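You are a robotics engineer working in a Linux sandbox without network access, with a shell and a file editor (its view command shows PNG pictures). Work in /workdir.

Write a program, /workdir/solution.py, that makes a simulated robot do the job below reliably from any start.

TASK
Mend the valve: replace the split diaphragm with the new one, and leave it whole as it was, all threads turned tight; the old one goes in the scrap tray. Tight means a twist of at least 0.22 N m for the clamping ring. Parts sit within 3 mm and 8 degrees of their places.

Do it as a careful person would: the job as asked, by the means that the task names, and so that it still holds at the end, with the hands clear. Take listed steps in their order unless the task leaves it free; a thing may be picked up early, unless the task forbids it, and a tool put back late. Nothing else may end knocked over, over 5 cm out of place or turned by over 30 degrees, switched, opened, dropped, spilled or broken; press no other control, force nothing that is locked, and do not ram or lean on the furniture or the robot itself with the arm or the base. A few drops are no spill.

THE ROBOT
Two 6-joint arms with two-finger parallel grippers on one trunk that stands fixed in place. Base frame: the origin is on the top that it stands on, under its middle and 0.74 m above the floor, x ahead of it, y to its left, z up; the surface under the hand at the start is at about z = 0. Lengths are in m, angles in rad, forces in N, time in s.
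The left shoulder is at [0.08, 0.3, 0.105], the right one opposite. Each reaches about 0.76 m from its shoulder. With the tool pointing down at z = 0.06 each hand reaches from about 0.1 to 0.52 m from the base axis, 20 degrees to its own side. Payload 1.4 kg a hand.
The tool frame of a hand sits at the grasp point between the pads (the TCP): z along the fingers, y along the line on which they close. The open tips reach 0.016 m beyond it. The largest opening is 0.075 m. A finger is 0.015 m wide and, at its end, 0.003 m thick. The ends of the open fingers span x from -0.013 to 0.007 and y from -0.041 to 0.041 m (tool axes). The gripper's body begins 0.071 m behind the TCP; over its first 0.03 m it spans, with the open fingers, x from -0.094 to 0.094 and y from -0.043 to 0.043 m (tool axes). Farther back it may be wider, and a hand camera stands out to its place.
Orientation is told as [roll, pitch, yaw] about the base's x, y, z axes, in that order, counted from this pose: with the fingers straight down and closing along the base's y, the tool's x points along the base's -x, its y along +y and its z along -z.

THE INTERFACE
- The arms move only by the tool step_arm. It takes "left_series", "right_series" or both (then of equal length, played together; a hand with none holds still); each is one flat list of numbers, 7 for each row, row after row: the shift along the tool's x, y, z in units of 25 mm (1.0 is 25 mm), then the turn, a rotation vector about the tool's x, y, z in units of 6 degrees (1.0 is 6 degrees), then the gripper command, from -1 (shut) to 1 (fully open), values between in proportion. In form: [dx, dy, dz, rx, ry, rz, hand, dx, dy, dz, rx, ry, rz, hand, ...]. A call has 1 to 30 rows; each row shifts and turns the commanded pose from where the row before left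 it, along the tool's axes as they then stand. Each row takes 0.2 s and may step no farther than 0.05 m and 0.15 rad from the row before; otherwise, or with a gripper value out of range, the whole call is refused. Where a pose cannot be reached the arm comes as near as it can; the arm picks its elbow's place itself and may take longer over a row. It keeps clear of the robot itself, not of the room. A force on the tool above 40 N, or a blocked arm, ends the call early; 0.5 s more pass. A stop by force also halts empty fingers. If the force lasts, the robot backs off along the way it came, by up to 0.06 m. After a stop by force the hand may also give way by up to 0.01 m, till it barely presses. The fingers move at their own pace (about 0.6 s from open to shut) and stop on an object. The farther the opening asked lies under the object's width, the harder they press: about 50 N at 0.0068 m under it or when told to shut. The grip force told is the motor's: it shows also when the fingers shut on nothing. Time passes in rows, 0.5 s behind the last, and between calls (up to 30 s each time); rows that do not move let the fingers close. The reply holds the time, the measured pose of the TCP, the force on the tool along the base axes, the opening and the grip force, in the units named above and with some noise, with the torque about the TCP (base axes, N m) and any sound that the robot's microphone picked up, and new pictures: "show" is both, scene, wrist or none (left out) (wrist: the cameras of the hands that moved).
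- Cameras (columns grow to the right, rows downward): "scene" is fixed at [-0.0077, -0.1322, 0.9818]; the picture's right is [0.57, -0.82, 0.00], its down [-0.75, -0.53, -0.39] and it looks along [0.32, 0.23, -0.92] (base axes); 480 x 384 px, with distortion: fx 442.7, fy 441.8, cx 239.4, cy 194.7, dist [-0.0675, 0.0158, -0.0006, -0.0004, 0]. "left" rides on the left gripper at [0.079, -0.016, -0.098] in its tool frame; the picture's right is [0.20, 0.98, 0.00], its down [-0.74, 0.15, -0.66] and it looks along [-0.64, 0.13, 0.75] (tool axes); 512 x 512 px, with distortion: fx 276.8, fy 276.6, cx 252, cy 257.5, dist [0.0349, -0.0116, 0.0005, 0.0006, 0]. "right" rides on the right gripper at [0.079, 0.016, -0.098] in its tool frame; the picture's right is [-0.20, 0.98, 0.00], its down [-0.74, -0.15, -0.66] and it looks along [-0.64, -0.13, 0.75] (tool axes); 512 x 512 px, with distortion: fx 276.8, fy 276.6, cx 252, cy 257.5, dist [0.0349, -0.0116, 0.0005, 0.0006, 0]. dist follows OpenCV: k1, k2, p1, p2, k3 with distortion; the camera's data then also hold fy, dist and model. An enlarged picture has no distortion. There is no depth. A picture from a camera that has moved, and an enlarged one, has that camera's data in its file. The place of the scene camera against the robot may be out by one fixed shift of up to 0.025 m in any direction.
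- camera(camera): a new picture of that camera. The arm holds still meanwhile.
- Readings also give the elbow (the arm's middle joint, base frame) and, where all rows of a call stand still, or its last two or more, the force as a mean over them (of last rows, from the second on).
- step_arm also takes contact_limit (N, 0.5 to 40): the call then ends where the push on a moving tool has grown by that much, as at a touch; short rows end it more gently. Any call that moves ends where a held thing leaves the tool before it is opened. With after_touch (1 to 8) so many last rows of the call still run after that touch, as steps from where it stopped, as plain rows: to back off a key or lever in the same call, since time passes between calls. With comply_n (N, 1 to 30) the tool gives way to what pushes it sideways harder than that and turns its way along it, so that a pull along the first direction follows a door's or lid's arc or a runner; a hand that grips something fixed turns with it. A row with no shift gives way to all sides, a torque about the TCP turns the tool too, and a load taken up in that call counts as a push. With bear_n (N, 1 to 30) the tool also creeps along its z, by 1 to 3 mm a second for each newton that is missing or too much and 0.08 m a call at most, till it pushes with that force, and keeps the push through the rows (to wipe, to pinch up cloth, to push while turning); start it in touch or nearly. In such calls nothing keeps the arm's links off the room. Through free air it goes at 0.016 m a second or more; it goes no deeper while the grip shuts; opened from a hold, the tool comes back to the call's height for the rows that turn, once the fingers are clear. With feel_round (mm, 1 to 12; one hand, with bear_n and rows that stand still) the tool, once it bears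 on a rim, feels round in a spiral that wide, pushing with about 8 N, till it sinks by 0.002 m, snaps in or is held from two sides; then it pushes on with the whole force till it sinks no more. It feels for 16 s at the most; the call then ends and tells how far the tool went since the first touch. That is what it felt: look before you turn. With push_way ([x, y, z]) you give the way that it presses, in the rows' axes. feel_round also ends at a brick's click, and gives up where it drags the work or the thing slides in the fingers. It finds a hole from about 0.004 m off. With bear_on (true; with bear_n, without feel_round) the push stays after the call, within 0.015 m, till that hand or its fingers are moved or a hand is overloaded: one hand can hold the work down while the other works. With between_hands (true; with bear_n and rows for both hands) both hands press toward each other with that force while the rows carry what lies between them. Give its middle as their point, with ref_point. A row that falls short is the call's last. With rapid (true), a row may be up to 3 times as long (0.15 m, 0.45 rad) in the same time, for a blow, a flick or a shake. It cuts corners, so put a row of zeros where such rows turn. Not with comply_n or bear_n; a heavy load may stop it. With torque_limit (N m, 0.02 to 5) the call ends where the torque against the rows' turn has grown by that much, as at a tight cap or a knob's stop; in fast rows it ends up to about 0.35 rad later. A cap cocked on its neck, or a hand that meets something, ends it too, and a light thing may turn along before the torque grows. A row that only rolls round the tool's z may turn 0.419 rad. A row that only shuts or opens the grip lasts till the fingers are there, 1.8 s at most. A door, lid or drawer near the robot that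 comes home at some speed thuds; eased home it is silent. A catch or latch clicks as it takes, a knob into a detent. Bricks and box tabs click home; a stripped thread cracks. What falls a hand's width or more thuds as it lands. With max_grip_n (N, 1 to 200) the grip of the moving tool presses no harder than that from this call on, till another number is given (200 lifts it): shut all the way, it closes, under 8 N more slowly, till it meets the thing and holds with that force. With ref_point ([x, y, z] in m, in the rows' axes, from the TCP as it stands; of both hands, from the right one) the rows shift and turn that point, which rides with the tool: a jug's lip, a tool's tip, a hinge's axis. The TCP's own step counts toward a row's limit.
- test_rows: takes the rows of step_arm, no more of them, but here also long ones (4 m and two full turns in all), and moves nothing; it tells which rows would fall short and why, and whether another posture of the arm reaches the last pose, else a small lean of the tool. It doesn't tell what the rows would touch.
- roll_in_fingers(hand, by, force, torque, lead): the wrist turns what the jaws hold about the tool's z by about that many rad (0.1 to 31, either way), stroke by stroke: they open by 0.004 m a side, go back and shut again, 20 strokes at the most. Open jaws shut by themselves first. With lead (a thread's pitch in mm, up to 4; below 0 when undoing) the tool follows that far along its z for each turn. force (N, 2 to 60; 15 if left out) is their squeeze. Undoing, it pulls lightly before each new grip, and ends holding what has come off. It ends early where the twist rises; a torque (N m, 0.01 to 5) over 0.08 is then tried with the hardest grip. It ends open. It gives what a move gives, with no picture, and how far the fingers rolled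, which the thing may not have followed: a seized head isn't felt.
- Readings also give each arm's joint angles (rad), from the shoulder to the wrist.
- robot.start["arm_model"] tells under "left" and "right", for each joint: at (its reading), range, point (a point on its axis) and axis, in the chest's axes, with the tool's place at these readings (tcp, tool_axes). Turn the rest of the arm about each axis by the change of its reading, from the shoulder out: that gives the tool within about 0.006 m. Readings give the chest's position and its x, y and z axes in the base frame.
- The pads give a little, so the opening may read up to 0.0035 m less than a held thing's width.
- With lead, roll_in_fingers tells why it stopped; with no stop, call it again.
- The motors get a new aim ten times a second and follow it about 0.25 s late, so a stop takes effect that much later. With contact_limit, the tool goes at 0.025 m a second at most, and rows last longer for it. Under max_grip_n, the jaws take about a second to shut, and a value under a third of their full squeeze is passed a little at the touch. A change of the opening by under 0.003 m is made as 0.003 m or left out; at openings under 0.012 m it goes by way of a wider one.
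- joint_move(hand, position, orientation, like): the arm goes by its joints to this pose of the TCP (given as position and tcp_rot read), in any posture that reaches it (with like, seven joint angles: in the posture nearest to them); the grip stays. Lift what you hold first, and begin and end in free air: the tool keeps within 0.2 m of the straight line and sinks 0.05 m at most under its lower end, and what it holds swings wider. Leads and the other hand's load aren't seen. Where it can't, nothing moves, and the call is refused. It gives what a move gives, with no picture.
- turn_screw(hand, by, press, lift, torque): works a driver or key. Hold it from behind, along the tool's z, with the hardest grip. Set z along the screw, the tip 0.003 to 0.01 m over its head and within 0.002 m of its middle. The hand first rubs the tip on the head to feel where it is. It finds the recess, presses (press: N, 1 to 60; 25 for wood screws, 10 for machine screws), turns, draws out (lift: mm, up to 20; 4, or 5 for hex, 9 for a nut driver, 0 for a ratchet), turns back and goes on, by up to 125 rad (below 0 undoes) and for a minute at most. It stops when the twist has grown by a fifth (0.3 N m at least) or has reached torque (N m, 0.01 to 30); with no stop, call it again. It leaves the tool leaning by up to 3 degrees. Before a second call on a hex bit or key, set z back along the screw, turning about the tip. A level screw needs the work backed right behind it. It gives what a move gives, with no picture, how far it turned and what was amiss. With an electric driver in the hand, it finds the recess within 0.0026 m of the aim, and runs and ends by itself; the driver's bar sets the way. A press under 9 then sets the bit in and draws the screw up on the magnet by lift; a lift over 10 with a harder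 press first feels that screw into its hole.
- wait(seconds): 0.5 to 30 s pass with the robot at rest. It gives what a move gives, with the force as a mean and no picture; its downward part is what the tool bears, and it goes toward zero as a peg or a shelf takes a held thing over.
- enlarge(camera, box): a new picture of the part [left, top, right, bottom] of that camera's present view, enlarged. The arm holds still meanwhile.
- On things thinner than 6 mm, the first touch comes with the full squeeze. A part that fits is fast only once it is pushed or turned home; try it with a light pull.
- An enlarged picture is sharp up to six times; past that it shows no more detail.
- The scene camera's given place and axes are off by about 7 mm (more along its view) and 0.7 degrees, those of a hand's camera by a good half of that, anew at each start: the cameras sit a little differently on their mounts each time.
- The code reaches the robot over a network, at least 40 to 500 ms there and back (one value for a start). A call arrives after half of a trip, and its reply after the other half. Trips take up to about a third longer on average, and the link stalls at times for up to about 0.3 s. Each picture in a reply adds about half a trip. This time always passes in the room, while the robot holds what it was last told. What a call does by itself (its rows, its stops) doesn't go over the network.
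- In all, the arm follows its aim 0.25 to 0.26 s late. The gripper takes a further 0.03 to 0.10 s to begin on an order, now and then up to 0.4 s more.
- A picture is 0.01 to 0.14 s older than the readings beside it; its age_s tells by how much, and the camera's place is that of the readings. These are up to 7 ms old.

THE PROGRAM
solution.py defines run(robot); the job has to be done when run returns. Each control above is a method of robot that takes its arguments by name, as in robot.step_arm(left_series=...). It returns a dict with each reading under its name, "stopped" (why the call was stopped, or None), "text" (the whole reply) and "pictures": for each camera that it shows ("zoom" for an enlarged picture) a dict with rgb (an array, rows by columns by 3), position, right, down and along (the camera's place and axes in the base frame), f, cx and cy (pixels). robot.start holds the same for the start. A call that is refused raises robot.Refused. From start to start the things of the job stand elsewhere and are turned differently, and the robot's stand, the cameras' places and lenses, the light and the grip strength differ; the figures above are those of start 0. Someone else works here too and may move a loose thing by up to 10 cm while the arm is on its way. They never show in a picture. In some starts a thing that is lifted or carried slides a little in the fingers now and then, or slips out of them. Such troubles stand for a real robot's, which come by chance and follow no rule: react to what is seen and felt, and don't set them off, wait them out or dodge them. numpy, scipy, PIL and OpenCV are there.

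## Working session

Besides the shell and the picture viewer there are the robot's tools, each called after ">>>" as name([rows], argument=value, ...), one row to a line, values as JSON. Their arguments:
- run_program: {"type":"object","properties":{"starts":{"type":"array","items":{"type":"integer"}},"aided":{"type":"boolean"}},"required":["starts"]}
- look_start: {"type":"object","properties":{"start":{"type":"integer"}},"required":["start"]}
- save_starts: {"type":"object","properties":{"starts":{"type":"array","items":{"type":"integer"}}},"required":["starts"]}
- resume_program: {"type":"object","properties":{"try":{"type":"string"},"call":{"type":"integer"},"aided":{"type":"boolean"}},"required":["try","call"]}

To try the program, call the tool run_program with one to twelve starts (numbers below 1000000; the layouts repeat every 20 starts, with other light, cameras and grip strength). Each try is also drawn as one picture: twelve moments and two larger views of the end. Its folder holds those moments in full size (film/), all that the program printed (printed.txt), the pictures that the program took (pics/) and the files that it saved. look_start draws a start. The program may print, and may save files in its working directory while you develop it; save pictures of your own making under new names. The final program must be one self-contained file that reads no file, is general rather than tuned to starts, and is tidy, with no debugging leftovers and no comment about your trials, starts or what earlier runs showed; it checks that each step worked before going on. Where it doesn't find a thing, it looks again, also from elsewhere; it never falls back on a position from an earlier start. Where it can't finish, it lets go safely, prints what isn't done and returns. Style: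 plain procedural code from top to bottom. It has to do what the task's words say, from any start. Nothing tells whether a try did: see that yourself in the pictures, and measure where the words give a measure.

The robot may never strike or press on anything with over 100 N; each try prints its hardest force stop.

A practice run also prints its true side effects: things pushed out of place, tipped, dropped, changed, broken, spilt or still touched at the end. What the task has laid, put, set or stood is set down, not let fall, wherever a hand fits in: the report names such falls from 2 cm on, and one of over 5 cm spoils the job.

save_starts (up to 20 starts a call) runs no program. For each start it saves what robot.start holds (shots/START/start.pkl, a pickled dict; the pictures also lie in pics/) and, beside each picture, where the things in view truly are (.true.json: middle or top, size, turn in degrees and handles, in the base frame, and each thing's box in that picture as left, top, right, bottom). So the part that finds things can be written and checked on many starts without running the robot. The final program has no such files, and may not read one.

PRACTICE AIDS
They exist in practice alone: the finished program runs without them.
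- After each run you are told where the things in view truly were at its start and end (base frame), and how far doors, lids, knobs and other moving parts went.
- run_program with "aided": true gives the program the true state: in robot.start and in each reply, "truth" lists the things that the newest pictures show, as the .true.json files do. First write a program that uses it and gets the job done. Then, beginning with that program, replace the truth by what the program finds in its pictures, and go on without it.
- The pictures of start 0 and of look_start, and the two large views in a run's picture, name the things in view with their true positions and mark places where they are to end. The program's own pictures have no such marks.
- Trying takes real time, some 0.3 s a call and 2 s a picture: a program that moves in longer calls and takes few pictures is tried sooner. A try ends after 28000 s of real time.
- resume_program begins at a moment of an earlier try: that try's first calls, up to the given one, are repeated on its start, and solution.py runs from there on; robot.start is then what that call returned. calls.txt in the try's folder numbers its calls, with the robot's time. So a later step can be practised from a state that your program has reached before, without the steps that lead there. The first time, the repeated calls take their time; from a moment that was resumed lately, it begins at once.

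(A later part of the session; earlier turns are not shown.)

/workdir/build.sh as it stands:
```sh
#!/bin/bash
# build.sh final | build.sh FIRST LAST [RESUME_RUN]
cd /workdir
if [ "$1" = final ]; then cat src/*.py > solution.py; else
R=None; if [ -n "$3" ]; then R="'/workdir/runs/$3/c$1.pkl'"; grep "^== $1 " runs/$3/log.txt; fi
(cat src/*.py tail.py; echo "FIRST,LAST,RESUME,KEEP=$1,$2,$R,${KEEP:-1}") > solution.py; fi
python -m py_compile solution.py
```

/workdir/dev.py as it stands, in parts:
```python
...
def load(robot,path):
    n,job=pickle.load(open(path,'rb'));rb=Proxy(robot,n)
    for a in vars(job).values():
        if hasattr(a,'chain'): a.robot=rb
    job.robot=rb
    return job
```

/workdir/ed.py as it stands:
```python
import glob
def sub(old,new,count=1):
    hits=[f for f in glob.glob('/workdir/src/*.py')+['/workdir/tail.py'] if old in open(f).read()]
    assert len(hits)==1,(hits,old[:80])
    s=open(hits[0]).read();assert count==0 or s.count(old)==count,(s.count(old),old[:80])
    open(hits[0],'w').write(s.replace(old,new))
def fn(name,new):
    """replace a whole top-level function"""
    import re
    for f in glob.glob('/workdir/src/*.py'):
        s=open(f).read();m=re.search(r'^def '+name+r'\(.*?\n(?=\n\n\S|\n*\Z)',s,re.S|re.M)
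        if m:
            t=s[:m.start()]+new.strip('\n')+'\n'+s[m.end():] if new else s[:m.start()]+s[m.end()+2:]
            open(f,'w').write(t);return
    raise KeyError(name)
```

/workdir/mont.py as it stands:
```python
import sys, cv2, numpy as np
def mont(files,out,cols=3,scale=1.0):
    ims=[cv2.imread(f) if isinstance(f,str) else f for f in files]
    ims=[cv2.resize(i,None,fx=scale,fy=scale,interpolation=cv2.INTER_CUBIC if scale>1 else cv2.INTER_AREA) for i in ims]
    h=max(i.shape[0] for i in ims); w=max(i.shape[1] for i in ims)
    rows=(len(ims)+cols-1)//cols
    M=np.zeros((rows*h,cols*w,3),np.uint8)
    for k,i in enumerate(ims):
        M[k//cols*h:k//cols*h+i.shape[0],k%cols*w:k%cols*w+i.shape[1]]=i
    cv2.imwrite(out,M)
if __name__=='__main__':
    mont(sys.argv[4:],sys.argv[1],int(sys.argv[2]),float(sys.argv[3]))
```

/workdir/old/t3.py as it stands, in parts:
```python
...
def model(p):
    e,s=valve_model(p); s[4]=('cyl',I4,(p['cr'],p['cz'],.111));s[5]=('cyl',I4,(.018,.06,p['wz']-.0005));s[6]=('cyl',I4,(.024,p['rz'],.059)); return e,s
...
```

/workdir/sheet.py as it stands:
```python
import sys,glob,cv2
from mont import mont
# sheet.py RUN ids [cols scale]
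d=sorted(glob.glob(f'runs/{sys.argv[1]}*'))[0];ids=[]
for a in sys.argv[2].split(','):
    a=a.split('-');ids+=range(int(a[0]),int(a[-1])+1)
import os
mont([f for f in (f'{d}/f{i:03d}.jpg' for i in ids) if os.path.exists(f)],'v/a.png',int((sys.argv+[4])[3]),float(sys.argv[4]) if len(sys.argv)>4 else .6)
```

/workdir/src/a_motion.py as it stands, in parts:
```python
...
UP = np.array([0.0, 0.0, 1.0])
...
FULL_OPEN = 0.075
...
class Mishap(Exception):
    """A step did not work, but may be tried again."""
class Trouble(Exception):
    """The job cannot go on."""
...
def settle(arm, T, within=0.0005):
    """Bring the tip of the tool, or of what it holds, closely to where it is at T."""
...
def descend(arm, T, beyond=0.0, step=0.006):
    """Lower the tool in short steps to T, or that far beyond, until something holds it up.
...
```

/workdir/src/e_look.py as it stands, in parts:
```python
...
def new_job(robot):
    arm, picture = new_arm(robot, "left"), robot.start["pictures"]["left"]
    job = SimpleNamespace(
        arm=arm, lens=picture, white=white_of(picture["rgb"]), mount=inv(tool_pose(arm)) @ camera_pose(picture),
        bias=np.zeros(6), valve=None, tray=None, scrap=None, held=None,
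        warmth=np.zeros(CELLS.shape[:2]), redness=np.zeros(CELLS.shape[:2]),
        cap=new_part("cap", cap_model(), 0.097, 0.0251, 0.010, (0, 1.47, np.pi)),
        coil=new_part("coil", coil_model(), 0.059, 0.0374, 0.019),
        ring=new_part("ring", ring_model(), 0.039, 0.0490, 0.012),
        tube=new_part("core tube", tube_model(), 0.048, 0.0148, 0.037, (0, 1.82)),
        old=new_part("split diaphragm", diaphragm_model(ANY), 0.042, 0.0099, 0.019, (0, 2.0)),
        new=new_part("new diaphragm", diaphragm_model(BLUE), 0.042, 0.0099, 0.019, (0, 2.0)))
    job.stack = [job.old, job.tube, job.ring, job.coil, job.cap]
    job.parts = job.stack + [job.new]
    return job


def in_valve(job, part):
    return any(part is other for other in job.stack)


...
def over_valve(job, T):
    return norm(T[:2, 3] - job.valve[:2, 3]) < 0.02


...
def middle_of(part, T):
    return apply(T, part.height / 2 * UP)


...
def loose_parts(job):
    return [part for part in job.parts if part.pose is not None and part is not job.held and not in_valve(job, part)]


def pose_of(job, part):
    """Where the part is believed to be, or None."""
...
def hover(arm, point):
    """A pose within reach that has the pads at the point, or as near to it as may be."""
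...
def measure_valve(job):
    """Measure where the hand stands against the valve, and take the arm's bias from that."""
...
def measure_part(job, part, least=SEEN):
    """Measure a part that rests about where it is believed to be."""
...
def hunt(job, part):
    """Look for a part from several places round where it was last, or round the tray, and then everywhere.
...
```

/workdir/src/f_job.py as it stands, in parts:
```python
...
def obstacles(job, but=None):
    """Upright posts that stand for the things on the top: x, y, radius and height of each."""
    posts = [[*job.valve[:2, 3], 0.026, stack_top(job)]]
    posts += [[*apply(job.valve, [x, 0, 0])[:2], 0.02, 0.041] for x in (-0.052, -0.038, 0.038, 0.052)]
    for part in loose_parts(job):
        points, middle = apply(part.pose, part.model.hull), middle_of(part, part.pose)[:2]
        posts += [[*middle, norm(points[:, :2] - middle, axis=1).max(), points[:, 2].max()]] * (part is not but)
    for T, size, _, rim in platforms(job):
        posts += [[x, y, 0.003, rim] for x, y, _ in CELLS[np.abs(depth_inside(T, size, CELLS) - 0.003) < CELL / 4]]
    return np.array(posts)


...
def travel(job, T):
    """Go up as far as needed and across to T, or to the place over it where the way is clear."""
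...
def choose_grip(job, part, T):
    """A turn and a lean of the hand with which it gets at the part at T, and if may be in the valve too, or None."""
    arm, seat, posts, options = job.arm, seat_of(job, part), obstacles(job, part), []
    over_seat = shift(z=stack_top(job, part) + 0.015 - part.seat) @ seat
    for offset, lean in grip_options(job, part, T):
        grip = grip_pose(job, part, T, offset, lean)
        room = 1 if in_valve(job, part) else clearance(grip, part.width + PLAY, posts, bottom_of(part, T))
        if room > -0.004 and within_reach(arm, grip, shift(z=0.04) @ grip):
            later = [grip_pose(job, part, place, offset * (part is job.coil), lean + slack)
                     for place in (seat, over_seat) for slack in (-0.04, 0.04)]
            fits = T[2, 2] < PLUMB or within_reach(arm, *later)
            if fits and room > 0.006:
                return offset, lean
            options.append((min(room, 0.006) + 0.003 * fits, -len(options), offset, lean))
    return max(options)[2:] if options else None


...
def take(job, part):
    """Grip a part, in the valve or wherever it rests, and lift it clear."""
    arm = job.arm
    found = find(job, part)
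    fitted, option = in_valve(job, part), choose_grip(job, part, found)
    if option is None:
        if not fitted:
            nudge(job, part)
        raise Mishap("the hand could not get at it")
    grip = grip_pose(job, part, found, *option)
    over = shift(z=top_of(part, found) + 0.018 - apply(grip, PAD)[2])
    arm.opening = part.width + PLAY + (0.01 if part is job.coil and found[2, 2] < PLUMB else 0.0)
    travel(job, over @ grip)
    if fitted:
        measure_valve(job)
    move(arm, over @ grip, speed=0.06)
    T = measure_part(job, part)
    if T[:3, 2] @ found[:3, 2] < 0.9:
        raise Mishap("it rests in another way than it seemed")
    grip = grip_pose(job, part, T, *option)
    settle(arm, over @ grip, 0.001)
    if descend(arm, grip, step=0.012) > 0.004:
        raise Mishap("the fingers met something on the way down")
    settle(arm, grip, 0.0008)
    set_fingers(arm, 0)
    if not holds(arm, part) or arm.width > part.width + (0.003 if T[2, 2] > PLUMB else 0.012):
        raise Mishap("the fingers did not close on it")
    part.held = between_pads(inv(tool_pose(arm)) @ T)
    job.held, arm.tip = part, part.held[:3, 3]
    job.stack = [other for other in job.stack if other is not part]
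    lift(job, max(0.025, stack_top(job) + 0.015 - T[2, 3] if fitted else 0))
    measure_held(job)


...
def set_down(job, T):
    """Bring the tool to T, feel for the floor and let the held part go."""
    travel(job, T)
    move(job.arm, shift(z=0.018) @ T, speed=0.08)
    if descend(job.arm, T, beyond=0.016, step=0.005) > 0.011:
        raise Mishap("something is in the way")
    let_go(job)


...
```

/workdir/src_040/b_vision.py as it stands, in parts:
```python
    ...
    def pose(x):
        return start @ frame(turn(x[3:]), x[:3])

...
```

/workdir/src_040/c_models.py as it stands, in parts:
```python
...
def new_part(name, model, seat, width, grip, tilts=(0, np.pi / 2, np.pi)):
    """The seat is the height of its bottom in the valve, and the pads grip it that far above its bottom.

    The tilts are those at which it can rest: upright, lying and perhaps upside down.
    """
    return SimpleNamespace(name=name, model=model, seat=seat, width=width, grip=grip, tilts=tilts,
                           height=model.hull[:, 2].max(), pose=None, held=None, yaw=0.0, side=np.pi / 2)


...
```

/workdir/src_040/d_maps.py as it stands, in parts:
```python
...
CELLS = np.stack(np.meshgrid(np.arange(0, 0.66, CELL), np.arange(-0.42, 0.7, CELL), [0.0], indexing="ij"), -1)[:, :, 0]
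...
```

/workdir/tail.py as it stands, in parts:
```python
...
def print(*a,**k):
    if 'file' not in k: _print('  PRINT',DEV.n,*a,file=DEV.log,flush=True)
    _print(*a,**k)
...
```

```bash
cd /workdir && cat src/b_vision.py src/d_maps.py
```

```text
# ---------------------------------------------------------------- outlines and solids
# An outline has a row for each edge point: the point, the edge's direction, the way to its inner
# side, two ways that both have to face the eye, the colour of its inner side and, for the flank
# of a cylinder, the radius. A solid is convex and has a row for each of its planes. A profile
# lists the radii and heights of the corners of a convex turned piece, from the bottom up.

DARK, SLATE, BRASS = (-1 / 3,) * 3, (-1.2, -0.2, 0.9), (0.6, 0.4, -1)
RED, BLUE, ANY = (1, -0.5, -0.5), (-0.8, -0.2, 1), (0, 0, 0)


def edge_rows(points, along, inward, facing, colour, radius=0.0):
    columns = [points, along, inward, facing[0], facing[-1], colour]
    return np.column_stack([np.broadcast_to(column, points.shape) for column in columns] + [[radius] * len(points)])


def spokes(count):
    angles = np.arange(count) * 2 * np.pi / count
    return np.column_stack([np.cos(angles), np.sin(angles), np.zeros(count)])


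def circle(radius, z, colour, *facing, inward=(-1, 0)):
    """A circle about the z axis. Its ways are given by their outward and upward parts."""
    out = spokes(max(10, int(2 * np.pi * radius / 0.0014)))
    points, inward, *facing = (outward * out + upward * UP for outward, upward in [(radius, z), inward, *facing])
    return edge_rows(points, np.cross(UP, out), inward, facing, colour)


def segment(start, end, inward, colour, facing=(0, 0, 0), radius=0.0):
    way = np.subtract(end, start)
    points = np.linspace(start, end, max(2, int(norm(way) / 0.0016)))
    return edge_rows(points, way / norm(way), inward, [facing], colour, radius)


def flanks(radius, start, end, colour):
    """Both sides of a cylinder, as the eye sees them."""
    return np.vstack([segment(start, end, UP, colour, radius=sign * radius) for sign in (1, -1)])


def faces(profile):
    """The outward normals of a profile's faces, with its flat bottom and top."""
    ways = np.diff([(0, profile[0][1]), *profile, (0, profile[-1][1])], axis=0)
    return ways[:, ::-1] * [1, -1] / norm(ways, axis=1)[:, None]


def silhouette(profile, colour):
    """The edges at which a turned piece stands out against what is behind it."""
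    normals, edges = faces(profile), []
    for (radius, z), lower, upper in zip(profile, normals, normals[1:]):
        edges += [circle(radius, z, colour, lower, -upper, inward=lower[::-1] * [1, -1]),
                  circle(radius, z, colour, upper, -lower, inward=upper[::-1] * [-1, 1])]
    for (radius, bottom), (other, top) in zip(profile, profile[1:]):
        if radius == other and top - bottom > 0.004:
            edges.append(flanks(radius, (bottom + 0.001) * UP, (top - 0.001) * UP, colour))
    return np.vstack(edges)


def drum(profile):
    """A solid that lies just inside a turned piece."""
    planes = [[*(outward * out + upward * UP), 0.0003 - 0.98 * outward * radius - upward * z]
              for (outward, upward), (radius, z) in zip(faces(profile), [profile[0], *profile]) for out in spokes(16)]
    return np.unique(planes, axis=0)


def block(low, high):
    return np.vstack([np.column_stack([-np.eye(3), low]), np.column_stack([np.eye(3), np.negative(high)])])


def box_points(low, high, count):
    return np.stack(np.meshgrid(*np.linspace(low, high, count).T), -1).reshape(-1, 3)


def new_model(edges, solids, hull=None):
    return SimpleNamespace(edges=np.vstack(edges), solids=solids, hull=hull)


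def turned_model(pieces, creases):
    """A part made of turned pieces, each a profile with its colour. The creases are more edges, on its faces."""
    hull = np.vstack([radius * spokes(24) + z * UP for profile, _ in pieces for radius, z in profile])
    return new_model([silhouette(*piece) for piece in pieces] + creases, [drum(profile) for profile, _ in pieces], hull)


def placed_edges(edges, T):
    directions = edges[:, 3:15].reshape(-1, 4, 3) @ T[:3, :3].T
    return np.column_stack([apply(T, edges[:, :3]), directions.reshape(-1, 12), edges[:, 15:]])


def placed_solids(solids, T, margin=0.0):
    return [(planes - margin * norm(planes[:, :3], axis=1)[:, None] * [0, 0, 0, 1]) @ inv(T) for planes in solids]


def hidden(points, eye, solids):
    """Which points have one of the solids between them and the eye."""
    result = np.zeros(points.shape[:-1], bool)
    for planes in solids:
        here, there = points @ planes[:, :3].T + planes[:, 3], planes[:, :3] @ eye + planes[:, 3]
        crossing = here / (here - there + 1e-12)
        enters = np.where(here > 0, np.where(there > 0, 2, crossing), 0).max(-1)
        result |= enters < np.where(there > 0, crossing, 1).min(-1)
    return result


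# ---------------------------------------------------------------- pictures

# A fit has the share of the outline that lies on edges, and as its score how many more of its points do than do not.
Fit = namedtuple("Fit", "pose share score")


def camera_pose(picture):
    return frame(nearest_rotation([picture["right"], picture["down"], picture["along"]]), picture["position"])


def white_of(pixels):
    """The colour of the grey top, taken from the brighter half of these pixels."""
    pixels = pixels.reshape(-1, 3).astype(np.float32) + 1
    pixels = pixels[pixels.sum(1) >= np.median(pixels.sum(1))]
    hues = pixels / pixels.sum(1, keepdims=True)
    off = np.abs(hues - np.median(hues, 0)).sum(1)
    return np.median(pixels[off <= np.median(off)], 0)


def new_view(picture, pose, white, solids=()):
    """A picture in which the top is white, with its grain, the camera's pose and the solids that block its sight."""
    image = picture["rgb"] / np.float32(white)
    grain = np.median(np.abs(np.diff(image.mean(2), axis=0)))
    return SimpleNamespace(image=image, grain=grain, lens=picture, pose=pose, screens=list(solids))


def project(view, points):
    X, lens = apply(inv(view.pose), points), view.lens
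    x, y = (X[..., k] / np.maximum(X[..., 2], 1e-3) for k in (0, 1))
    if "dist" in lens:
        k1, k2, p1, p2, k3 = lens["dist"]
        r2 = np.minimum(x * x + y * y, 2.5)
        k = 1 + k1 * r2 + k2 * r2 ** 2 + k3 * r2 ** 3
        x, y = x * k + 2 * p1 * x * y + p2 * (r2 + 2 * x * x), y * k + p1 * (r2 + 2 * y * y) + 2 * p2 * x * y
    return np.stack([lens["f"] * x + lens["cx"], lens.get("fy", lens["f"]) * y + lens["cy"]], -1)


def in_picture(view, uv):
    return ((uv > 3) & (uv < np.array(view.image.shape[1::-1]) - 4)).all(-1)


def pixels_per_metre(view, T):
    return view.lens["f"] / norm(T[:3, 3] - view.pose[:3, 3])


def sample(image, uv):
    grid = np.clip(uv, -10, 2000).reshape(len(uv), -1, 2).astype(np.float32)
    return cv2.remap(image, grid, None, cv2.INTER_LINEAR, borderMode=cv2.BORDER_REPLICATE).reshape(*uv.shape[:-1], 3)


def outline(view, model, T):
    """The edge points that the view shows of a model at T, thinned out where they crowd.

    Returns the points, their pixels, inward normals and colours, and the share of the outline that is in sight.
    """
    eye, edges = view.pose[:3, 3], placed_edges(model.edges, T)
    facing = (edges[:, 9:15].reshape(-1, 2, 3) * (eye - edges[:, None, :3])).sum(2).min(1) >= 0
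    points, along, inward, _, colour, radius = np.split(edges[facing], [3, 6, 9, 15, 18], axis=1)
    across = np.cross(along, eye - points)
    distance = norm(across, axis=1, keepdims=True)
    sine = np.minimum(np.abs(radius) / distance, 1)
    out = (sine * np.cross(across, along) + np.sign(radius) * np.sqrt(1 - sine ** 2) * across) / distance
    points, inward = points + np.abs(radius) * out, np.where(radius != 0, -out, inward)
    exposed = ~hidden(points, eye, placed_solids(model.solids, T))
    uv = project(view, points)
    seen = exposed & in_picture(view, uv) & ~hidden(points, eye, view.screens)
    normals = (project(view, points + 1e-4 * along) - uv)[:, ::-1] * [-1, 1]
    normals *= np.sign(((project(view, points + 1e-4 * inward) - uv) * normals).sum(1))[:, None]
    normals /= norm(normals, axis=1, keepdims=True) + 1e-12
    cells = np.round(uv[seen] / max(2, 0.0013 * pixels_per_metre(view, T))) @ [1, 1000]
    apart = np.flatnonzero(seen)[np.unique(cells, return_index=True)[1]]
    return points[apart], uv[apart], normals[apart], colour[apart], seen.sum() / exposed.sum()


def edge_strength(contrast, colour):
    """How much more of its colour an edge's inner side has than its outer side."""
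    return np.where(np.abs(colour).sum(-1) > 0, (contrast * colour).sum(-1), norm(contrast, axis=-1) / 1.7)


def nearest_edges(view, uv, normals, colour, reach, length):
    """For each outline point, the distance along its normal to an edge in the picture, and a weight."""
    steps = np.arange(-reach - 3, reach + 3.01, 0.5)
    beside = np.arange(-length, length + 1)[:, None] * (normals[:, ::-1] * [-1, 1])[:, None, None]
    profiles = sample(view.image, uv[:, None, None] + steps[:, None, None] * normals[:, None, None] + beside).mean(2)
    kernel = np.arange(-6, 7) / 2 * np.exp(-np.arange(-6, 7) ** 2 / 8)
    slopes = np.lib.stride_tricks.sliding_window_view(profiles, 13, axis=1) @ (2 * kernel / np.abs(kernel).sum())
    strength, steps = edge_strength(slopes, colour[:, None]), steps[7:-7]
    before, here, after = strength[:, :-2], strength[:, 1:-1], strength[:, 2:]
    peaks = np.where((here > before) & (here >= after) & (here > max(0.02, 2 * view.grain)), here, 0)
    best = np.arange(len(uv)), (np.sqrt(peaks) * np.exp(-0.5 * (steps / (0.6 * reach)) ** 2)).argmax(1)
    between = 0.25 * (before - after) / np.minimum(before - 2 * here + after, -1e-9)
    return steps[best[1]] + np.clip(between[best], -0.25, 0.25), np.minimum(peaks[best] / 0.08, 1)


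def fit(view, model, start, spread, reach):
    """Move a model from the start pose onto the picture's edges, from as far as the reach.

    The spread is the expected error along and about the model's axes.
    """
    def pose(x):
        return start @ frame(turn(x[3:]), x[:3])

    scale = pixels_per_metre(view, start)
    close = max(1.2, 0.0003 * scale)
    x, prior = np.zeros(6), np.diag(np.square(1.5 * close / np.array(spread)))
    for pixels in np.ceil(np.geomspace(max(3, reach * scale), max(3, 1.5 * close), 5)):
        points, uv, normals, colour, shown = outline(view, model, pose(x))
        if shown < 0.25:
            return Fit(start, 0.0, -np.inf)
        distances, weights = nearest_edges(view, uv, normals, colour, pixels, round(2 * close))
        own = apply(inv(pose(x)), points)
        J = np.column_stack([((project(view, apply(pose(x + 1e-5 * e), own)) - uv) * normals).sum(1) / 1e-5
                             for e in np.eye(6)])
        step = np.zeros(6)
        for tolerance in np.geomspace(pixels, max(0.6 * close, pixels / 6), 6):
            trust = weights / (1 + ((distances - J @ step) / tolerance) ** 2) ** 2
            step = np.linalg.solve(J.T @ (J * trust[:, None]) + prior, J.T @ (trust * distances) - prior @ x)
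        x = x + step
    on_edge = (np.abs(distances - J @ step) < close) & (weights > 0)
    return Fit(pose(x), on_edge.mean() * min(1, shown / 0.45), on_edge.sum() - (~on_edge).sum())


def level_grid(radius, step):
    ticks = np.arange(-int(radius / step), int(radius / step) + 1) * step
    return np.array([[x, y, 0] for x in ticks for y in ticks])


def locate(view, model, guesses, radius, spread, step=0.0015):
    """Search round each guess, level and within the radius, and return the best fit of the most promising poses."""
    blur = max(1, 0.5 * step * pixels_per_metre(view, guesses[len(guesses) // 2]))
    image, offsets, found = cv2.GaussianBlur(view.image, (0, 0), blur), level_grid(radius, step), []
    for guess in guesses:
        points, _, normals, colour, shown = outline(view, model, guess)
        if shown > 0.25:
            uv, across = project(view, points + offsets[:, None]), 1.2 * blur * normals
            along = across[:, ::-1] * [-1, 1]
            strength = edge_strength(sample(image, uv + across) - sample(image, uv - across), colour)
            clutter = np.abs(edge_strength(sample(image, uv + along) - sample(image, uv - along), colour))
            scores = (np.tanh(strength / 0.1) - 0.7 * np.tanh(clutter / 0.1) - 0.1).sum(1)
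            found.append((scores.max(), shift(*offsets[scores.argmax()]) @ guess))
    fits = [fit(view, model, T, spread, 1.5 * step) for _, T in sorted(found, key=lambda pair: -pair[0])[:6]]
    return max(fits, key=lambda found: found.score, default=Fit(guesses[0], 0.0, -np.inf))


# ---------------------------------------------------------------- maps of the top

CELL = 0.0025
CELLS = np.stack(np.meshgrid(np.arange(0, 0.66, CELL), np.arange(-0.42, 0.7, CELL), [0.0], indexing="ij"), -1)[:, :, 0]


def top_view(view, height):
    """For each cell at that height: whether the view shows it, its brightness, warmth and redness."""
    points, eye = CELLS + height * UP, view.pose[:3, 3]
    uv = project(view, points)
    seen = in_picture(view, uv) & (norm(points - eye, axis=2) < 2.2 * (eye[2] - height))
    seen[seen] = ~hidden(points[seen], eye, view.screens)
    r, g, b = cv2.split(sample(cv2.GaussianBlur(view.image, (0, 0), 1), uv))
    total = r + g + b + 0.05
    return seen, total / 3, (r - b) / total, (r - g) / total


def find_rectangle(evidence, size):
    """The pose of the rectangle that a map of +1 (yes), -1 (no) and 0 (not seen) bears out best, or None."""
    ticks = np.arange(-int(0.75 * size[0] / CELL), int(0.75 * size[0] / CELL) + 1) * CELL
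    x, y = np.meshgrid(ticks, ticks, indexing="ij")
    best, least = None, 0.45
    for yaw in np.arange(0, np.pi, 0.05):
        c, s = np.cos(yaw), np.sin(yaw)
        inside = np.float32((np.abs(c * x + s * y) < size[0] / 2) & (np.abs(c * y - s * x) < size[1] / 2))
        scores = cv2.filter2D(np.float32(evidence), -1, inside / inside.sum(), borderType=cv2.BORDER_CONSTANT)
        if scores.max() > least:
            best, least = shift(*CELLS.reshape(-1, 3)[scores.argmax()]) @ spin(yaw), scores.max()
    return best


def depth_inside(T, size, points):
    """How far points lie inside a rectangle at T."""
    return (size / 2 - np.abs(apply(inv(T), points)[..., :2])).min(-1)


def standouts(view, near):
    """Places on the top, the nearer ones first, at which the view shows something with edges all round."""
    smooth = cv2.GaussianBlur(view.image, (0, 0), 1.2)
    slopes = np.array(np.gradient(smooth, axis=(0, 1)))
    slopes /= np.sqrt(np.square(slopes).sum((0, 3), keepdims=True) + 0.02 ** 2)
    xx, xy, yy = (cv2.GaussianBlur((slopes[i] * slopes[j]).sum(2), (0, 0), 13) for i, j in [(0, 0), (0, 1), (1, 1)])
    roundness = (xx + yy) / 2 - np.hypot((xx - yy) / 2, xy)
    seen = top_view(view, 0.012)[0]
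    strength = seen * sample(cv2.merge([roundness] * 3), project(view, CELLS + 0.012 * UP))[..., 0]
    peaks = CELLS[(strength > 0.02) & (strength == cv2.dilate(strength, np.ones((13, 13))))]
    return peaks[norm(peaks - near, axis=1).argsort()][:12]


def spot_valve(view, spread):
    """The valve's pose, where the view shows a red cap over a dark base plate, or None."""
    seen, _, _, redness = top_view(view, 0.108)
    count, labels = cv2.connectedComponents(np.uint8(seen & (redness > 0.12)))
    blobs = [CELLS[labels == k] for k in range(1, count)]
    turns = [spin(yaw) for yaw in np.arange(0, np.pi, 0.07)]
    found = [locate(view, BODY, [shift(*blob.mean(0)) @ T for T in turns], 0.021, spread, 0.0035)
             for blob in blobs if 0.00025 < len(blob) * CELL ** 2 < 0.0015]
    best = max(found, key=lambda found: found.share, default=Fit(None, 0.0, 0))
    return best.pose if best.share > 0.6 else None
```

```bash
cd /workdir && python sheet.py 043_start134 43,67,68,69 2 0.9; ls runs/043_start134 | head -5; ls runs/043_start134/pics | tail -5
```

```text
c0.pkl
c1.pkl
c10.pkl
c11.pkl
c12.pkl
397_zoom.png
405_zoom.json
405_zoom.png
408_zoom.json
408_zoom.png
```

View /workdir/runs/043_start134/film.png

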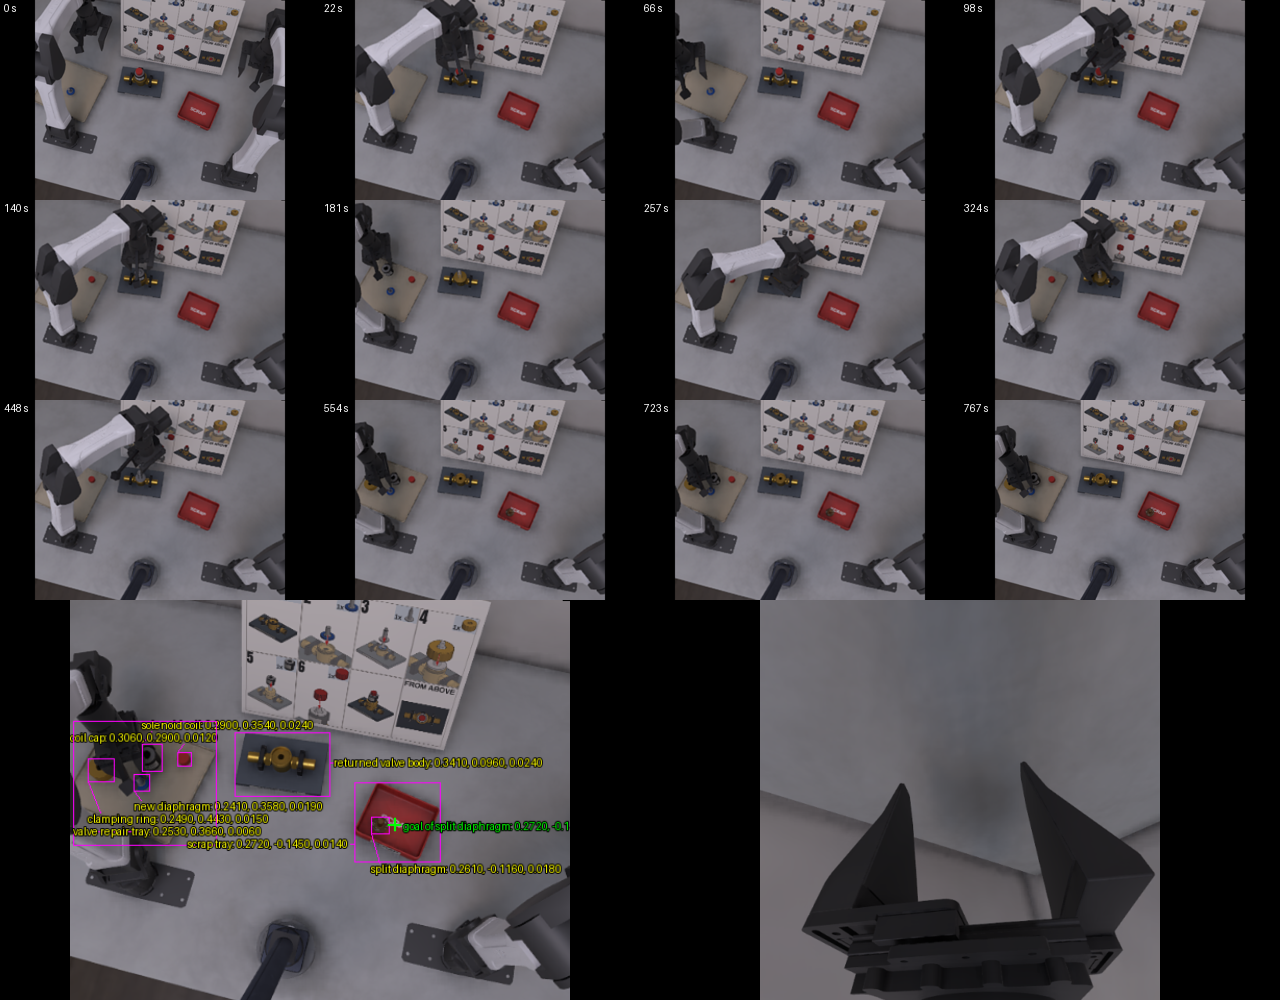

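```bash
cd /workdir && cat > /tmp/when.py <<'EOF'
import pickle,glob,sys,numpy as np
last={}
for f in sorted(glob.glob(f'/workdir/runs/{sys.argv[1]}/f*.pkl')):
    d=pickle.load(open(f,'rb'))
    for n,t in d['truth'].items():
        m=np.array(t.get('middle',t.get('top')))
        if n in last and 0.015<np.linalg.norm(m-last[n]) and m[2]<0.04 and last[n][2]<0.04 and 'tray' not in n: print(f[-8:],d['stage'],d['by'],n,last[n],'->',m)
        last[n]=m
EOF
for s in 134 124 129 132 133; do echo $s; python /tmp/when.py 043_start$s; done; for r in $(ls runs | grep "^037\|^040"); do echo $r; python /tmp/when.py $r; done
```

```text
134
124
129
132
133
037_start100
037_start101
037_start102
037_start103
037_start104
037_start105
037_start106
037_start107
037_start108
037_start109
037_start110
037_start111
040_start112
040_start113
040_start114
040_start115
040_start116
040_start117
040_start118
040_start119
040_start120
040_start121
040_start122
040_start123Traceback (most recent call last):
  File "/tmp/when.py", line 7, in <module>
    if n in last and 0.015<np.linalg.norm(m-last[n]) and m[2]<0.04 and last[n][2]<0.04 and 'tray' not in n: print(f[-8:],d['stage'],d['by'],n,last[n],'->',m)
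                                          ~^~~~~~~~
TypeError: unsupported operand type(s) for -: 'NoneType' and 'NoneType'
Traceback (most recent call last):
  File "/tmp/when.py", line 7, in <module>
    if n in last and 0.015<np.linalg.norm(m-last[n]) and m[2]<0.04 and last[n][2]<0.04 and 'tray' not in n: print(f[-8:],d['stage'],d['by'],n,last[n],'->',m)
                                          ~^~~~~~~~
TypeError: unsupported operand type(s) for -: 'NoneType' and 'NoneType'
Traceback (most recent call last):
  File "/tmp/when.py", line 7, in <module>
    if n in last and 0.015<np.linalg.norm(m-last[n]) and m[2]<0.04 and last[n][2]<0.04 and 'tray' not in n: print(f[-8:],d['stage'],d['by'],n,last[n],'->',m)
                                          ~^~~~~~~~
TypeError: unsupported operand type(s) for -: 'NoneType' and 'NoneType'
Traceback (most recent call last):
  File "/tmp/when.py", line 7, in <module>
    if n in last and 0.015<np.linalg.norm(m-last[n]) and m[2]<0.04 and last[n][2]<0.04 and 'tray' not in n: print(f[-8:],d['stage'],d['by'],n,last[n],'->',m)
                                          ~^~~~~~~~
TypeError: unsupported operand type(s) for -: 'NoneType' and 'NoneType'
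Traceback (most recent call last):
  File "/tmp/when.py", line 7, in <module>
    if n in last and 0.015<np.linalg.norm(m-last[n]) and m[2]<0.04 and last[n][2]<0.04 and 'tray' not in n: print(f[-8:],d['stage'],d['by'],n,last[n],'->',m)
                                          ~^~~~~~~~
TypeError: unsupported operand type(s) for -: 'NoneType' and 'NoneType'
Traceback (most recent call last):
  File "/tmp/when.py", line 7, in <module>
    if n in last and 0.015<np.linalg.norm(m-last[n]) and m[2]<0.04 and last[n][2]<0.04 and 'tray' not in n: print(f[-8:],d['stage'],d['by'],n,last[n],'->',m)
                                          ~^~~~~~~~
TypeError: unsupported operand type(s) for -: 'NoneType' and 'NoneType'
Traceback (most recent call last):
  File "/tmp/when.py", line 7, in <module>
    if n in last and 0.015<np.linalg.norm(m-last[n]) and m[2]<0.04 and last[n][2]<0.04 and 'tray' not in n: print(f[-8:],d['stage'],d['by'],n,last[n],'->',m)
                                          ~^~~~~~~~
TypeError: unsupported operand type(s) for -: 'NoneType' and 'NoneType'
Traceback (most recent call last):
  File "/tmp/when.py", line 7, in <module>
    if n in last and 0.015<np.linalg.norm(m-last[n]) and m[2]<0.04 and last[n][2]<0.04 and 'tray' not in n: print(f[-8:],d['stage'],d['by'],n,last[n],'->',m)
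                                          ~^~~~~~~~
TypeError: unsupported operand type(s) for -: 'NoneType' and 'NoneType'
Traceback (most recent call last):
  File "/tmp/when.py", line 7, in <module>
    if n in last and 0.015<np.linalg.norm(m-last[n]) and m[2]<0.04 and last[n][2]<0.04 and 'tray' not in n: print(f[-8:],d['stage'],d['by'],n,last[n],'->',m)
                                          ~^~~~~~~~
TypeError: unsupported operand type(s) for -: 'NoneType' and 'NoneType'
Traceback (most recent call last):
  File "/tmp/when.py", line 7, in <module>
    if n in last and 0.015<np.linalg.norm(m-last[n]) and m[2]<0.04 and last[n][2]<0.04 and 'tray' not in n: print(f[-8:],d['stage'],d['by'],n,last[n],'->',m)
                                          ~^~~~~~~~
TypeError: unsupported operand type(s) for -: 'NoneType' and 'NoneType'
Traceback (most recent call last):
  File "/tmp/when.py", line 7, in <module>
    if n in last and 0.015<np.linalg.norm(m-last[n]) and m[2]<0.04 and last[n][2]<0.04 and 'tray' not in n: print(f[-8:],d['stage'],d['by'],n,last[n],'->',m)
                                          ~^~~~~~~~
TypeError: unsupported operand type(s) for -: 'NoneType' and 'NoneType'
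Traceback (most recent call last):
  File "/tmp/when.py", line 7, in <module>
    if n in last and 0.015<np.linalg.norm(m-last[n]) and m[2]<0.04 and last[n][2]<0.04 and 'tray' not in n: print(f[-8:],d['stage'],d['by'],n,last[n],'->',m)
                                          ~^~~~~~~~
TypeError: unsupported operand type(s) for -: 'NoneType' and 'NoneType'
Traceback (most recent call last):
  File "/tmp/when.py", line 7, in <module>
    if n in last and 0.015<np.linalg.norm(m-last[n]) and m[2]<0.04 and last[n][2]<0.04 and 'tray' not in n: print(f[-8:],d['stage'],d['by'],n,last[n],'->',m)
                                          ~^~~~~~~~
TypeError: unsupported operand type(s) for -: 'NoneType' and 'NoneType'
Traceback (most recent call last):
  File "/tmp/when.py", line 7, in <module>
    if n in last and 0.015<np.linalg.norm(m-last[n]) and m[2]<0.04 and last[n][2]<0.04 and 'tray' not in n: print(f[-8:],d['stage'],d['by'],n,last[n],'->',m)
                                          ~^~~~~~~~
TypeError: unsupported operand type(s) for -: 'NoneType' and 'NoneType'
Traceback (most recent call last):
  File "/tmp/when.py", line 7, in <module>
    if n in last and 0.015<np.linalg.norm(m-last[n]) and m[2]<0.04 and last[n][2]<0.04 and 'tray' not in n: print(f[-8:],d['stage'],d['by'],n,last[n],'->',m)
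                                          ~^~~~~~~~
TypeError: unsupported operand type(s) for -: 'NoneType' and 'NoneType'
Traceback (most recent call last):
  File "/tmp/when.py", line 7, in <module>
    if n in last and 0.015<np.linalg.norm(m-last[n]) and m[2]<0.04 and last[n][2]<0.04 and 'tray' not in n: print(f[-8:],d['stage'],d['by'],n,last[n],'->',m)
                                          ~^~~~~~~~
TypeError: unsupported operand type(s) for -: 'NoneType' and 'NoneType'
Traceback (most recent call last):
  File "/tmp/when.py", line 7, in <module>
    if n in last and 0.015<np.linalg.norm(m-last[n]) and m[2]<0.04 and last[n][2]<0.04 and 'tray' not in n: print(f[-8:],d['stage'],d['by'],n,last[n],'->',m)
                                          ~^~~~~~~~
TypeError: unsupported operand type(s) for -: 'NoneType' and 'NoneType'
Traceback (most recent call last):
  File "/tmp/when.py", line 7, in <module>
    if n in last and 0.015<np.linalg.norm(m-last[n]) and m[2]<0.04 and last[n][2]<0.04 and 'tray' not in n: print(f[-8:],d['stage'],d['by'],n,last[n],'->',m)
                                          ~^~~~~~~~
TypeError: unsupported operand type(s) for -: 'NoneType' and 'NoneType'
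Traceback (most recent call last):
  File "/tmp/when.py", line 7, in <module>
    if n in last and 0.015<np.linalg.norm(m-last[n]) and m[2]<0.04 and last[n][2]<0.04 and 'tray' not in n: print(f[-8:],d['stage'],d['by'],n,last[n],'->',m)
                                          ~^~~~~~~~
TypeError: unsupported operand type(s) for -: 'NoneType' and 'NoneType'
Traceback (most recent call last):
  File "/tmp/when.py", line 7, in <module>
    if n in last and 0.015<np.linalg.norm(m-last[n]) and m[2]<0.04 and last[n][2]<0.04 and 'tray' not in n: print(f[-8:],d['stage'],d['by'],n,last[n],'->',m)
                                          ~^~~~~~~~
TypeError: unsupported operand type(s) for -: 'NoneType' and 'NoneType'
Traceback (most recent call last):
  File "/tmp/when.py", line 7, in <module>
    if n in last and 0.015<np.linalg.norm(m-last[n]) and m[2]<0.04 and last[n][2]<0.04 and 'tray' not in n: print(f[-8:],d['stage'],d['by'],n,last[n],'->',m)
                                          ~^~~~~~~~
TypeError: unsupported operand type(s) for -: 'NoneType' and 'NoneType'
Traceback (most recent call last):
  File "/tmp/when.py", line 7, in <module>
    if n in last and 0.015<np.linalg.norm(m-last[n]) and m[2]<0.04 and last[n][2]<0.04 and 'tray' not in n: print(f[-8:],d['stage'],d['by'],n,last[n],'->',m)
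                                          ~^~~~~~~~
TypeError: unsupported operand type(s) for -: 'NoneType' and 'NoneType'
Traceback (most recent call last):
  File "/tmp/when.py", line 7, in <module>
    if n in last and 0.015<np.linalg.norm(m-last[n]) and m[2]<0.04 and last[n][2]<0.04 and 'tray' not in n: print(f[-8:],d['stage'],d['by'],n,last[n],'->',m)
                                          ~^~~~~~~~
TypeError: unsupported operand type(s) for -: 'NoneType' and 'NoneType'
Traceback (most recent call last):
  File "/tmp/when.py", line 7, in <module>
    if n in last and 0.015<np.linalg.norm(m-last[n]) and m[2]<0.04 and last[n][2]<0.04 and 'tray' not in n: print(f[-8:],d['stage'],d['by'],n,last[n],'->',m)
                                          ~^~~~~~~~
TypeError: unsupported operand type(s) for -: 'NoneType' and 'NoneType'
Traceback (most recent call last):
  File "/tmp/when.py", line 7, in <module>
    if n in last and 0.015<np.linalg.norm(m-last[n]) and m[2]<0.04 and last[n][2]<0.04 and 'tray' not in n: print(f[-8:],d['stage'],d['by'],n,last[n],'->',m)
                                          ~^~~~~~~~
TypeError: unsupported operand type(s) for -: 'NoneType' and 'NoneType'
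Traceback (most recent call last):
  File "/tmp/when.py", line 7, in <module>
    if n in last and 0.015<np.linalg.norm(m-last[n]) and m[2]<0.04 and last[n][2]<0.04 and 'tray' not in n: print(f[-8:],d['stage'],d['by'],n,last[n],'->',m)
                                          ~^~~~~~~~
TypeError: unsupported operand type(s) for -: 'NoneType' and 'NoneType'
Traceback (most recent call last):
  File "/tmp/when.py", line 7, in <module>
    if n in last and 0.015<np.linalg.norm(m-last[n]) and m[2]<0.04 and last[n][2]<0.04 and 'tray' not in n: print(f[-8:],d['stage'],d['by'],n,last[n],'->',m)
                                          ~^~~~~~~~
TypeError: unsupported operand type(s) for -: 'NoneType' and 'NoneType'
Traceback (most recent call last):
  File "/tmp/when.py", line 7, in <module>
    if n in last and 0.015<np.linalg.norm(m-last[n]) and m[2]<0.04 and last[n][2]<0.04 and 'tray' not in n: print(f[-8:],d['stage'],d['by'],n,last[n],'->',m)
                                          ~^~~~~~~~
TypeError: unsupported operand type(s) for -: 'NoneType' and 'NoneType'
Traceback (most recent call last):
  File "/tmp/when.py", line 7, in <module>
    if n in last and 0.015<np.linalg.norm(m-last[n]) and m[2]<0.04 and last[n][2]<0.04 and 'tray' not in n: print(f[-8:],d['stage'],d['by'],n,last[n],'->',m)
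                                          ~^~~~~~~~
TypeError: unsupported operand type(s) for -: 'NoneType' and 'NoneType'
```

```bash
cd /workdir && rm /tmp/when.py && cat > /tmp/e.py <<'EOF'
from ed import *
fn('find','''
def check_on(job, part):
    """Go over the place where a part is believed to be, and measure it. Returns whether it is there."""
    fitted = in_valve(job, part)
    height = part.height / 2 + (0.03 if fitted else 0.06)
    travel(job, hover(job.arm, middle_of(part, pose_of(job, part)) + height * UP))
    if fitted:
        measure_valve(job)
    try:
        measure_part(job, part)
    except Mishap as mishap:
        print(f"Looking for the {part.name}: {mishap}")
        return False
    return True


def find(job, part):
    """A part's pose. One that is not where it was is hunted for: it may also have dropped onto its seat."""
    job.arm.opening = FULL_OPEN
    for _ in range(4):
        fitted = in_valve(job, part)
        if pose_of(job, part) is not None and check_on(job, part):
            return part.pose
        if not hunt(job, part) or (over_valve(job, part.pose) and not fitted):
            job.stack.append(part)
    raise Trouble(f"the {part.name} was not found")


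def check_neighbours(job, part):
    """Look at the loose parts round a part, since they may have been moved or knocked into the hand's way."""
    for other in loose_parts(job):
        if other is not part and norm(other.pose[:2, 3] - part.pose[:2, 3]) < 0.2 and not check_on(job, other):
            hunt(job, other)
''')
sub('''    found = find(job, part)
    fitted, option = in_valve(job, part), choose_grip(job, part, found)
''','''    found, fitted = find(job, part), in_valve(job, part)
    if not fitted:
        check_neighbours(job, part)
    option = choose_grip(job, part, found)
''')
sub('''    if descend(arm, grip, step=0.012) > 0.004:
        raise Mishap("the fingers met something on the way down")
    settle(arm, grip, 0.0008)
''','''    if descend(arm, grip, step=0.012) > 0.004:
        part.room += 0.005
        raise Mishap("the fingers met something on the way down")
    settle(arm, grip, 0.0008)
''')
sub('''            if fits and room > 0.006:
                return offset, lean
            options.append((min(room, 0.006) + 0.003 * fits, -len(options), offset, lean))
''','''            if fits and room > part.room:
                return offset, lean
            options.append((min(room, part.room) + 0.003 * fits, -len(options), offset, lean))
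''')
sub('''    The tilts are those at which it can rest: upright, lying and perhaps upside down.
''','''    The tilts are those at which it can rest: upright, lying and perhaps upside down. The room is how far the hand
    should keep from other things when it takes the part.
''')
sub('''height=model.hull[:, 2].max(), pose=None, held=None, yaw=0.0, side=np.pi / 2)''','''height=model.hull[:, 2].max(), pose=None, held=None, yaw=0.0, side=np.pi / 2, room=0.006)''')
sub('''    for part in loose_parts(job):
        room = np.minimum(room, norm(CELLS[..., :2] - middle_of(part, part.pose)[:2], axis=2))
''','''    for point in [middle_of(part, part.pose) for part in loose_parts(job)] + job.blocked:
        room = np.minimum(room, norm(CELLS[..., :2] - point[:2], axis=2))
''')
sub('''        raise Mishap("something is in the way")
''','''        job.blocked.append(T[:3, 3])
        raise Mishap("something is in the way")
''')
sub('''valve=None, tray=None, scrap=None, held=None,''','''valve=None, tray=None, scrap=None, held=None, blocked=[],''')
EOF
./py /tmp/e.py; python lint.py; ./build.sh 12 18 043_start134
```

```text
unused []
lines 1695 longest 120 over 125: 0
== 12 put the new diaphragm in call 250 real 471
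```

>>> resume_program(try="043_start134", call=250, aided=true)

```text
start 134: the program ran to its end; ended at 1235 s after 347 calls; force stops 0; side effects: none; picture: runs/044_start134/film.png
truly, at the start (base frame, m): returned valve body middle [0.341, 0.096, 0.024], turned -85.0 degrees; new diaphragm middle [0.24, 0.358, 0.019], turned 149.0 degrees; solenoid coil middle [0.344, 0.096, 0.077], turned -85.0 degrees; clamping ring middle [0.341, 0.096, 0.049], turned -85.0 degrees; coil cap middle [0.341, 0.096, 0.104], turned -85.0 degrees; scrap tray top [0.272, -0.145, 0.004], turned -102.0 degrees; valve repair tray middle [0.253, 0.367, 0.006], turned -99.0 degrees; scrap tray middle [0.272, -0.145, 0.014], turned -102.0 degrees; solenoid valve leaflet middle [0.536, 0.0, 0.133], turned -89.0 degrees
truly, at the end (base frame, m): returned valve body middle [0.341, 0.096, 0.024], turned -85.0 degrees; new diaphragm middle [0.34, 0.096, 0.056], turned 34.0 degrees; core tube middle [0.341, 0.096, 0.077], turned -85.0 degrees; solenoid coil middle [0.344, 0.096, 0.077], turned -87.0 degrees; clamping ring middle [0.341, 0.096, 0.049], turned -60.0 degrees; coil cap middle [0.341, 0.096, 0.104], turned -86.0 degrees; split diaphragm middle [0.261, -0.116, 0.018], turned -114.0 degrees; scrap tray top [0.272, -0.145, 0.004], turned -102.0 degrees; valve repair tray middle [0.253, 0.367, 0.006], turned -99.0 degrees; scrap tray middle [0.272, -0.145, 0.014], turned -102.0 degrees; solenoid valve leaflet middle [0.536, 0.0, 0.133], turned -89.0 degrees
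Looking for the coil: it is not seen where it was
The ring was turned tight with 0.34 N m.
calls 597 real 470
```

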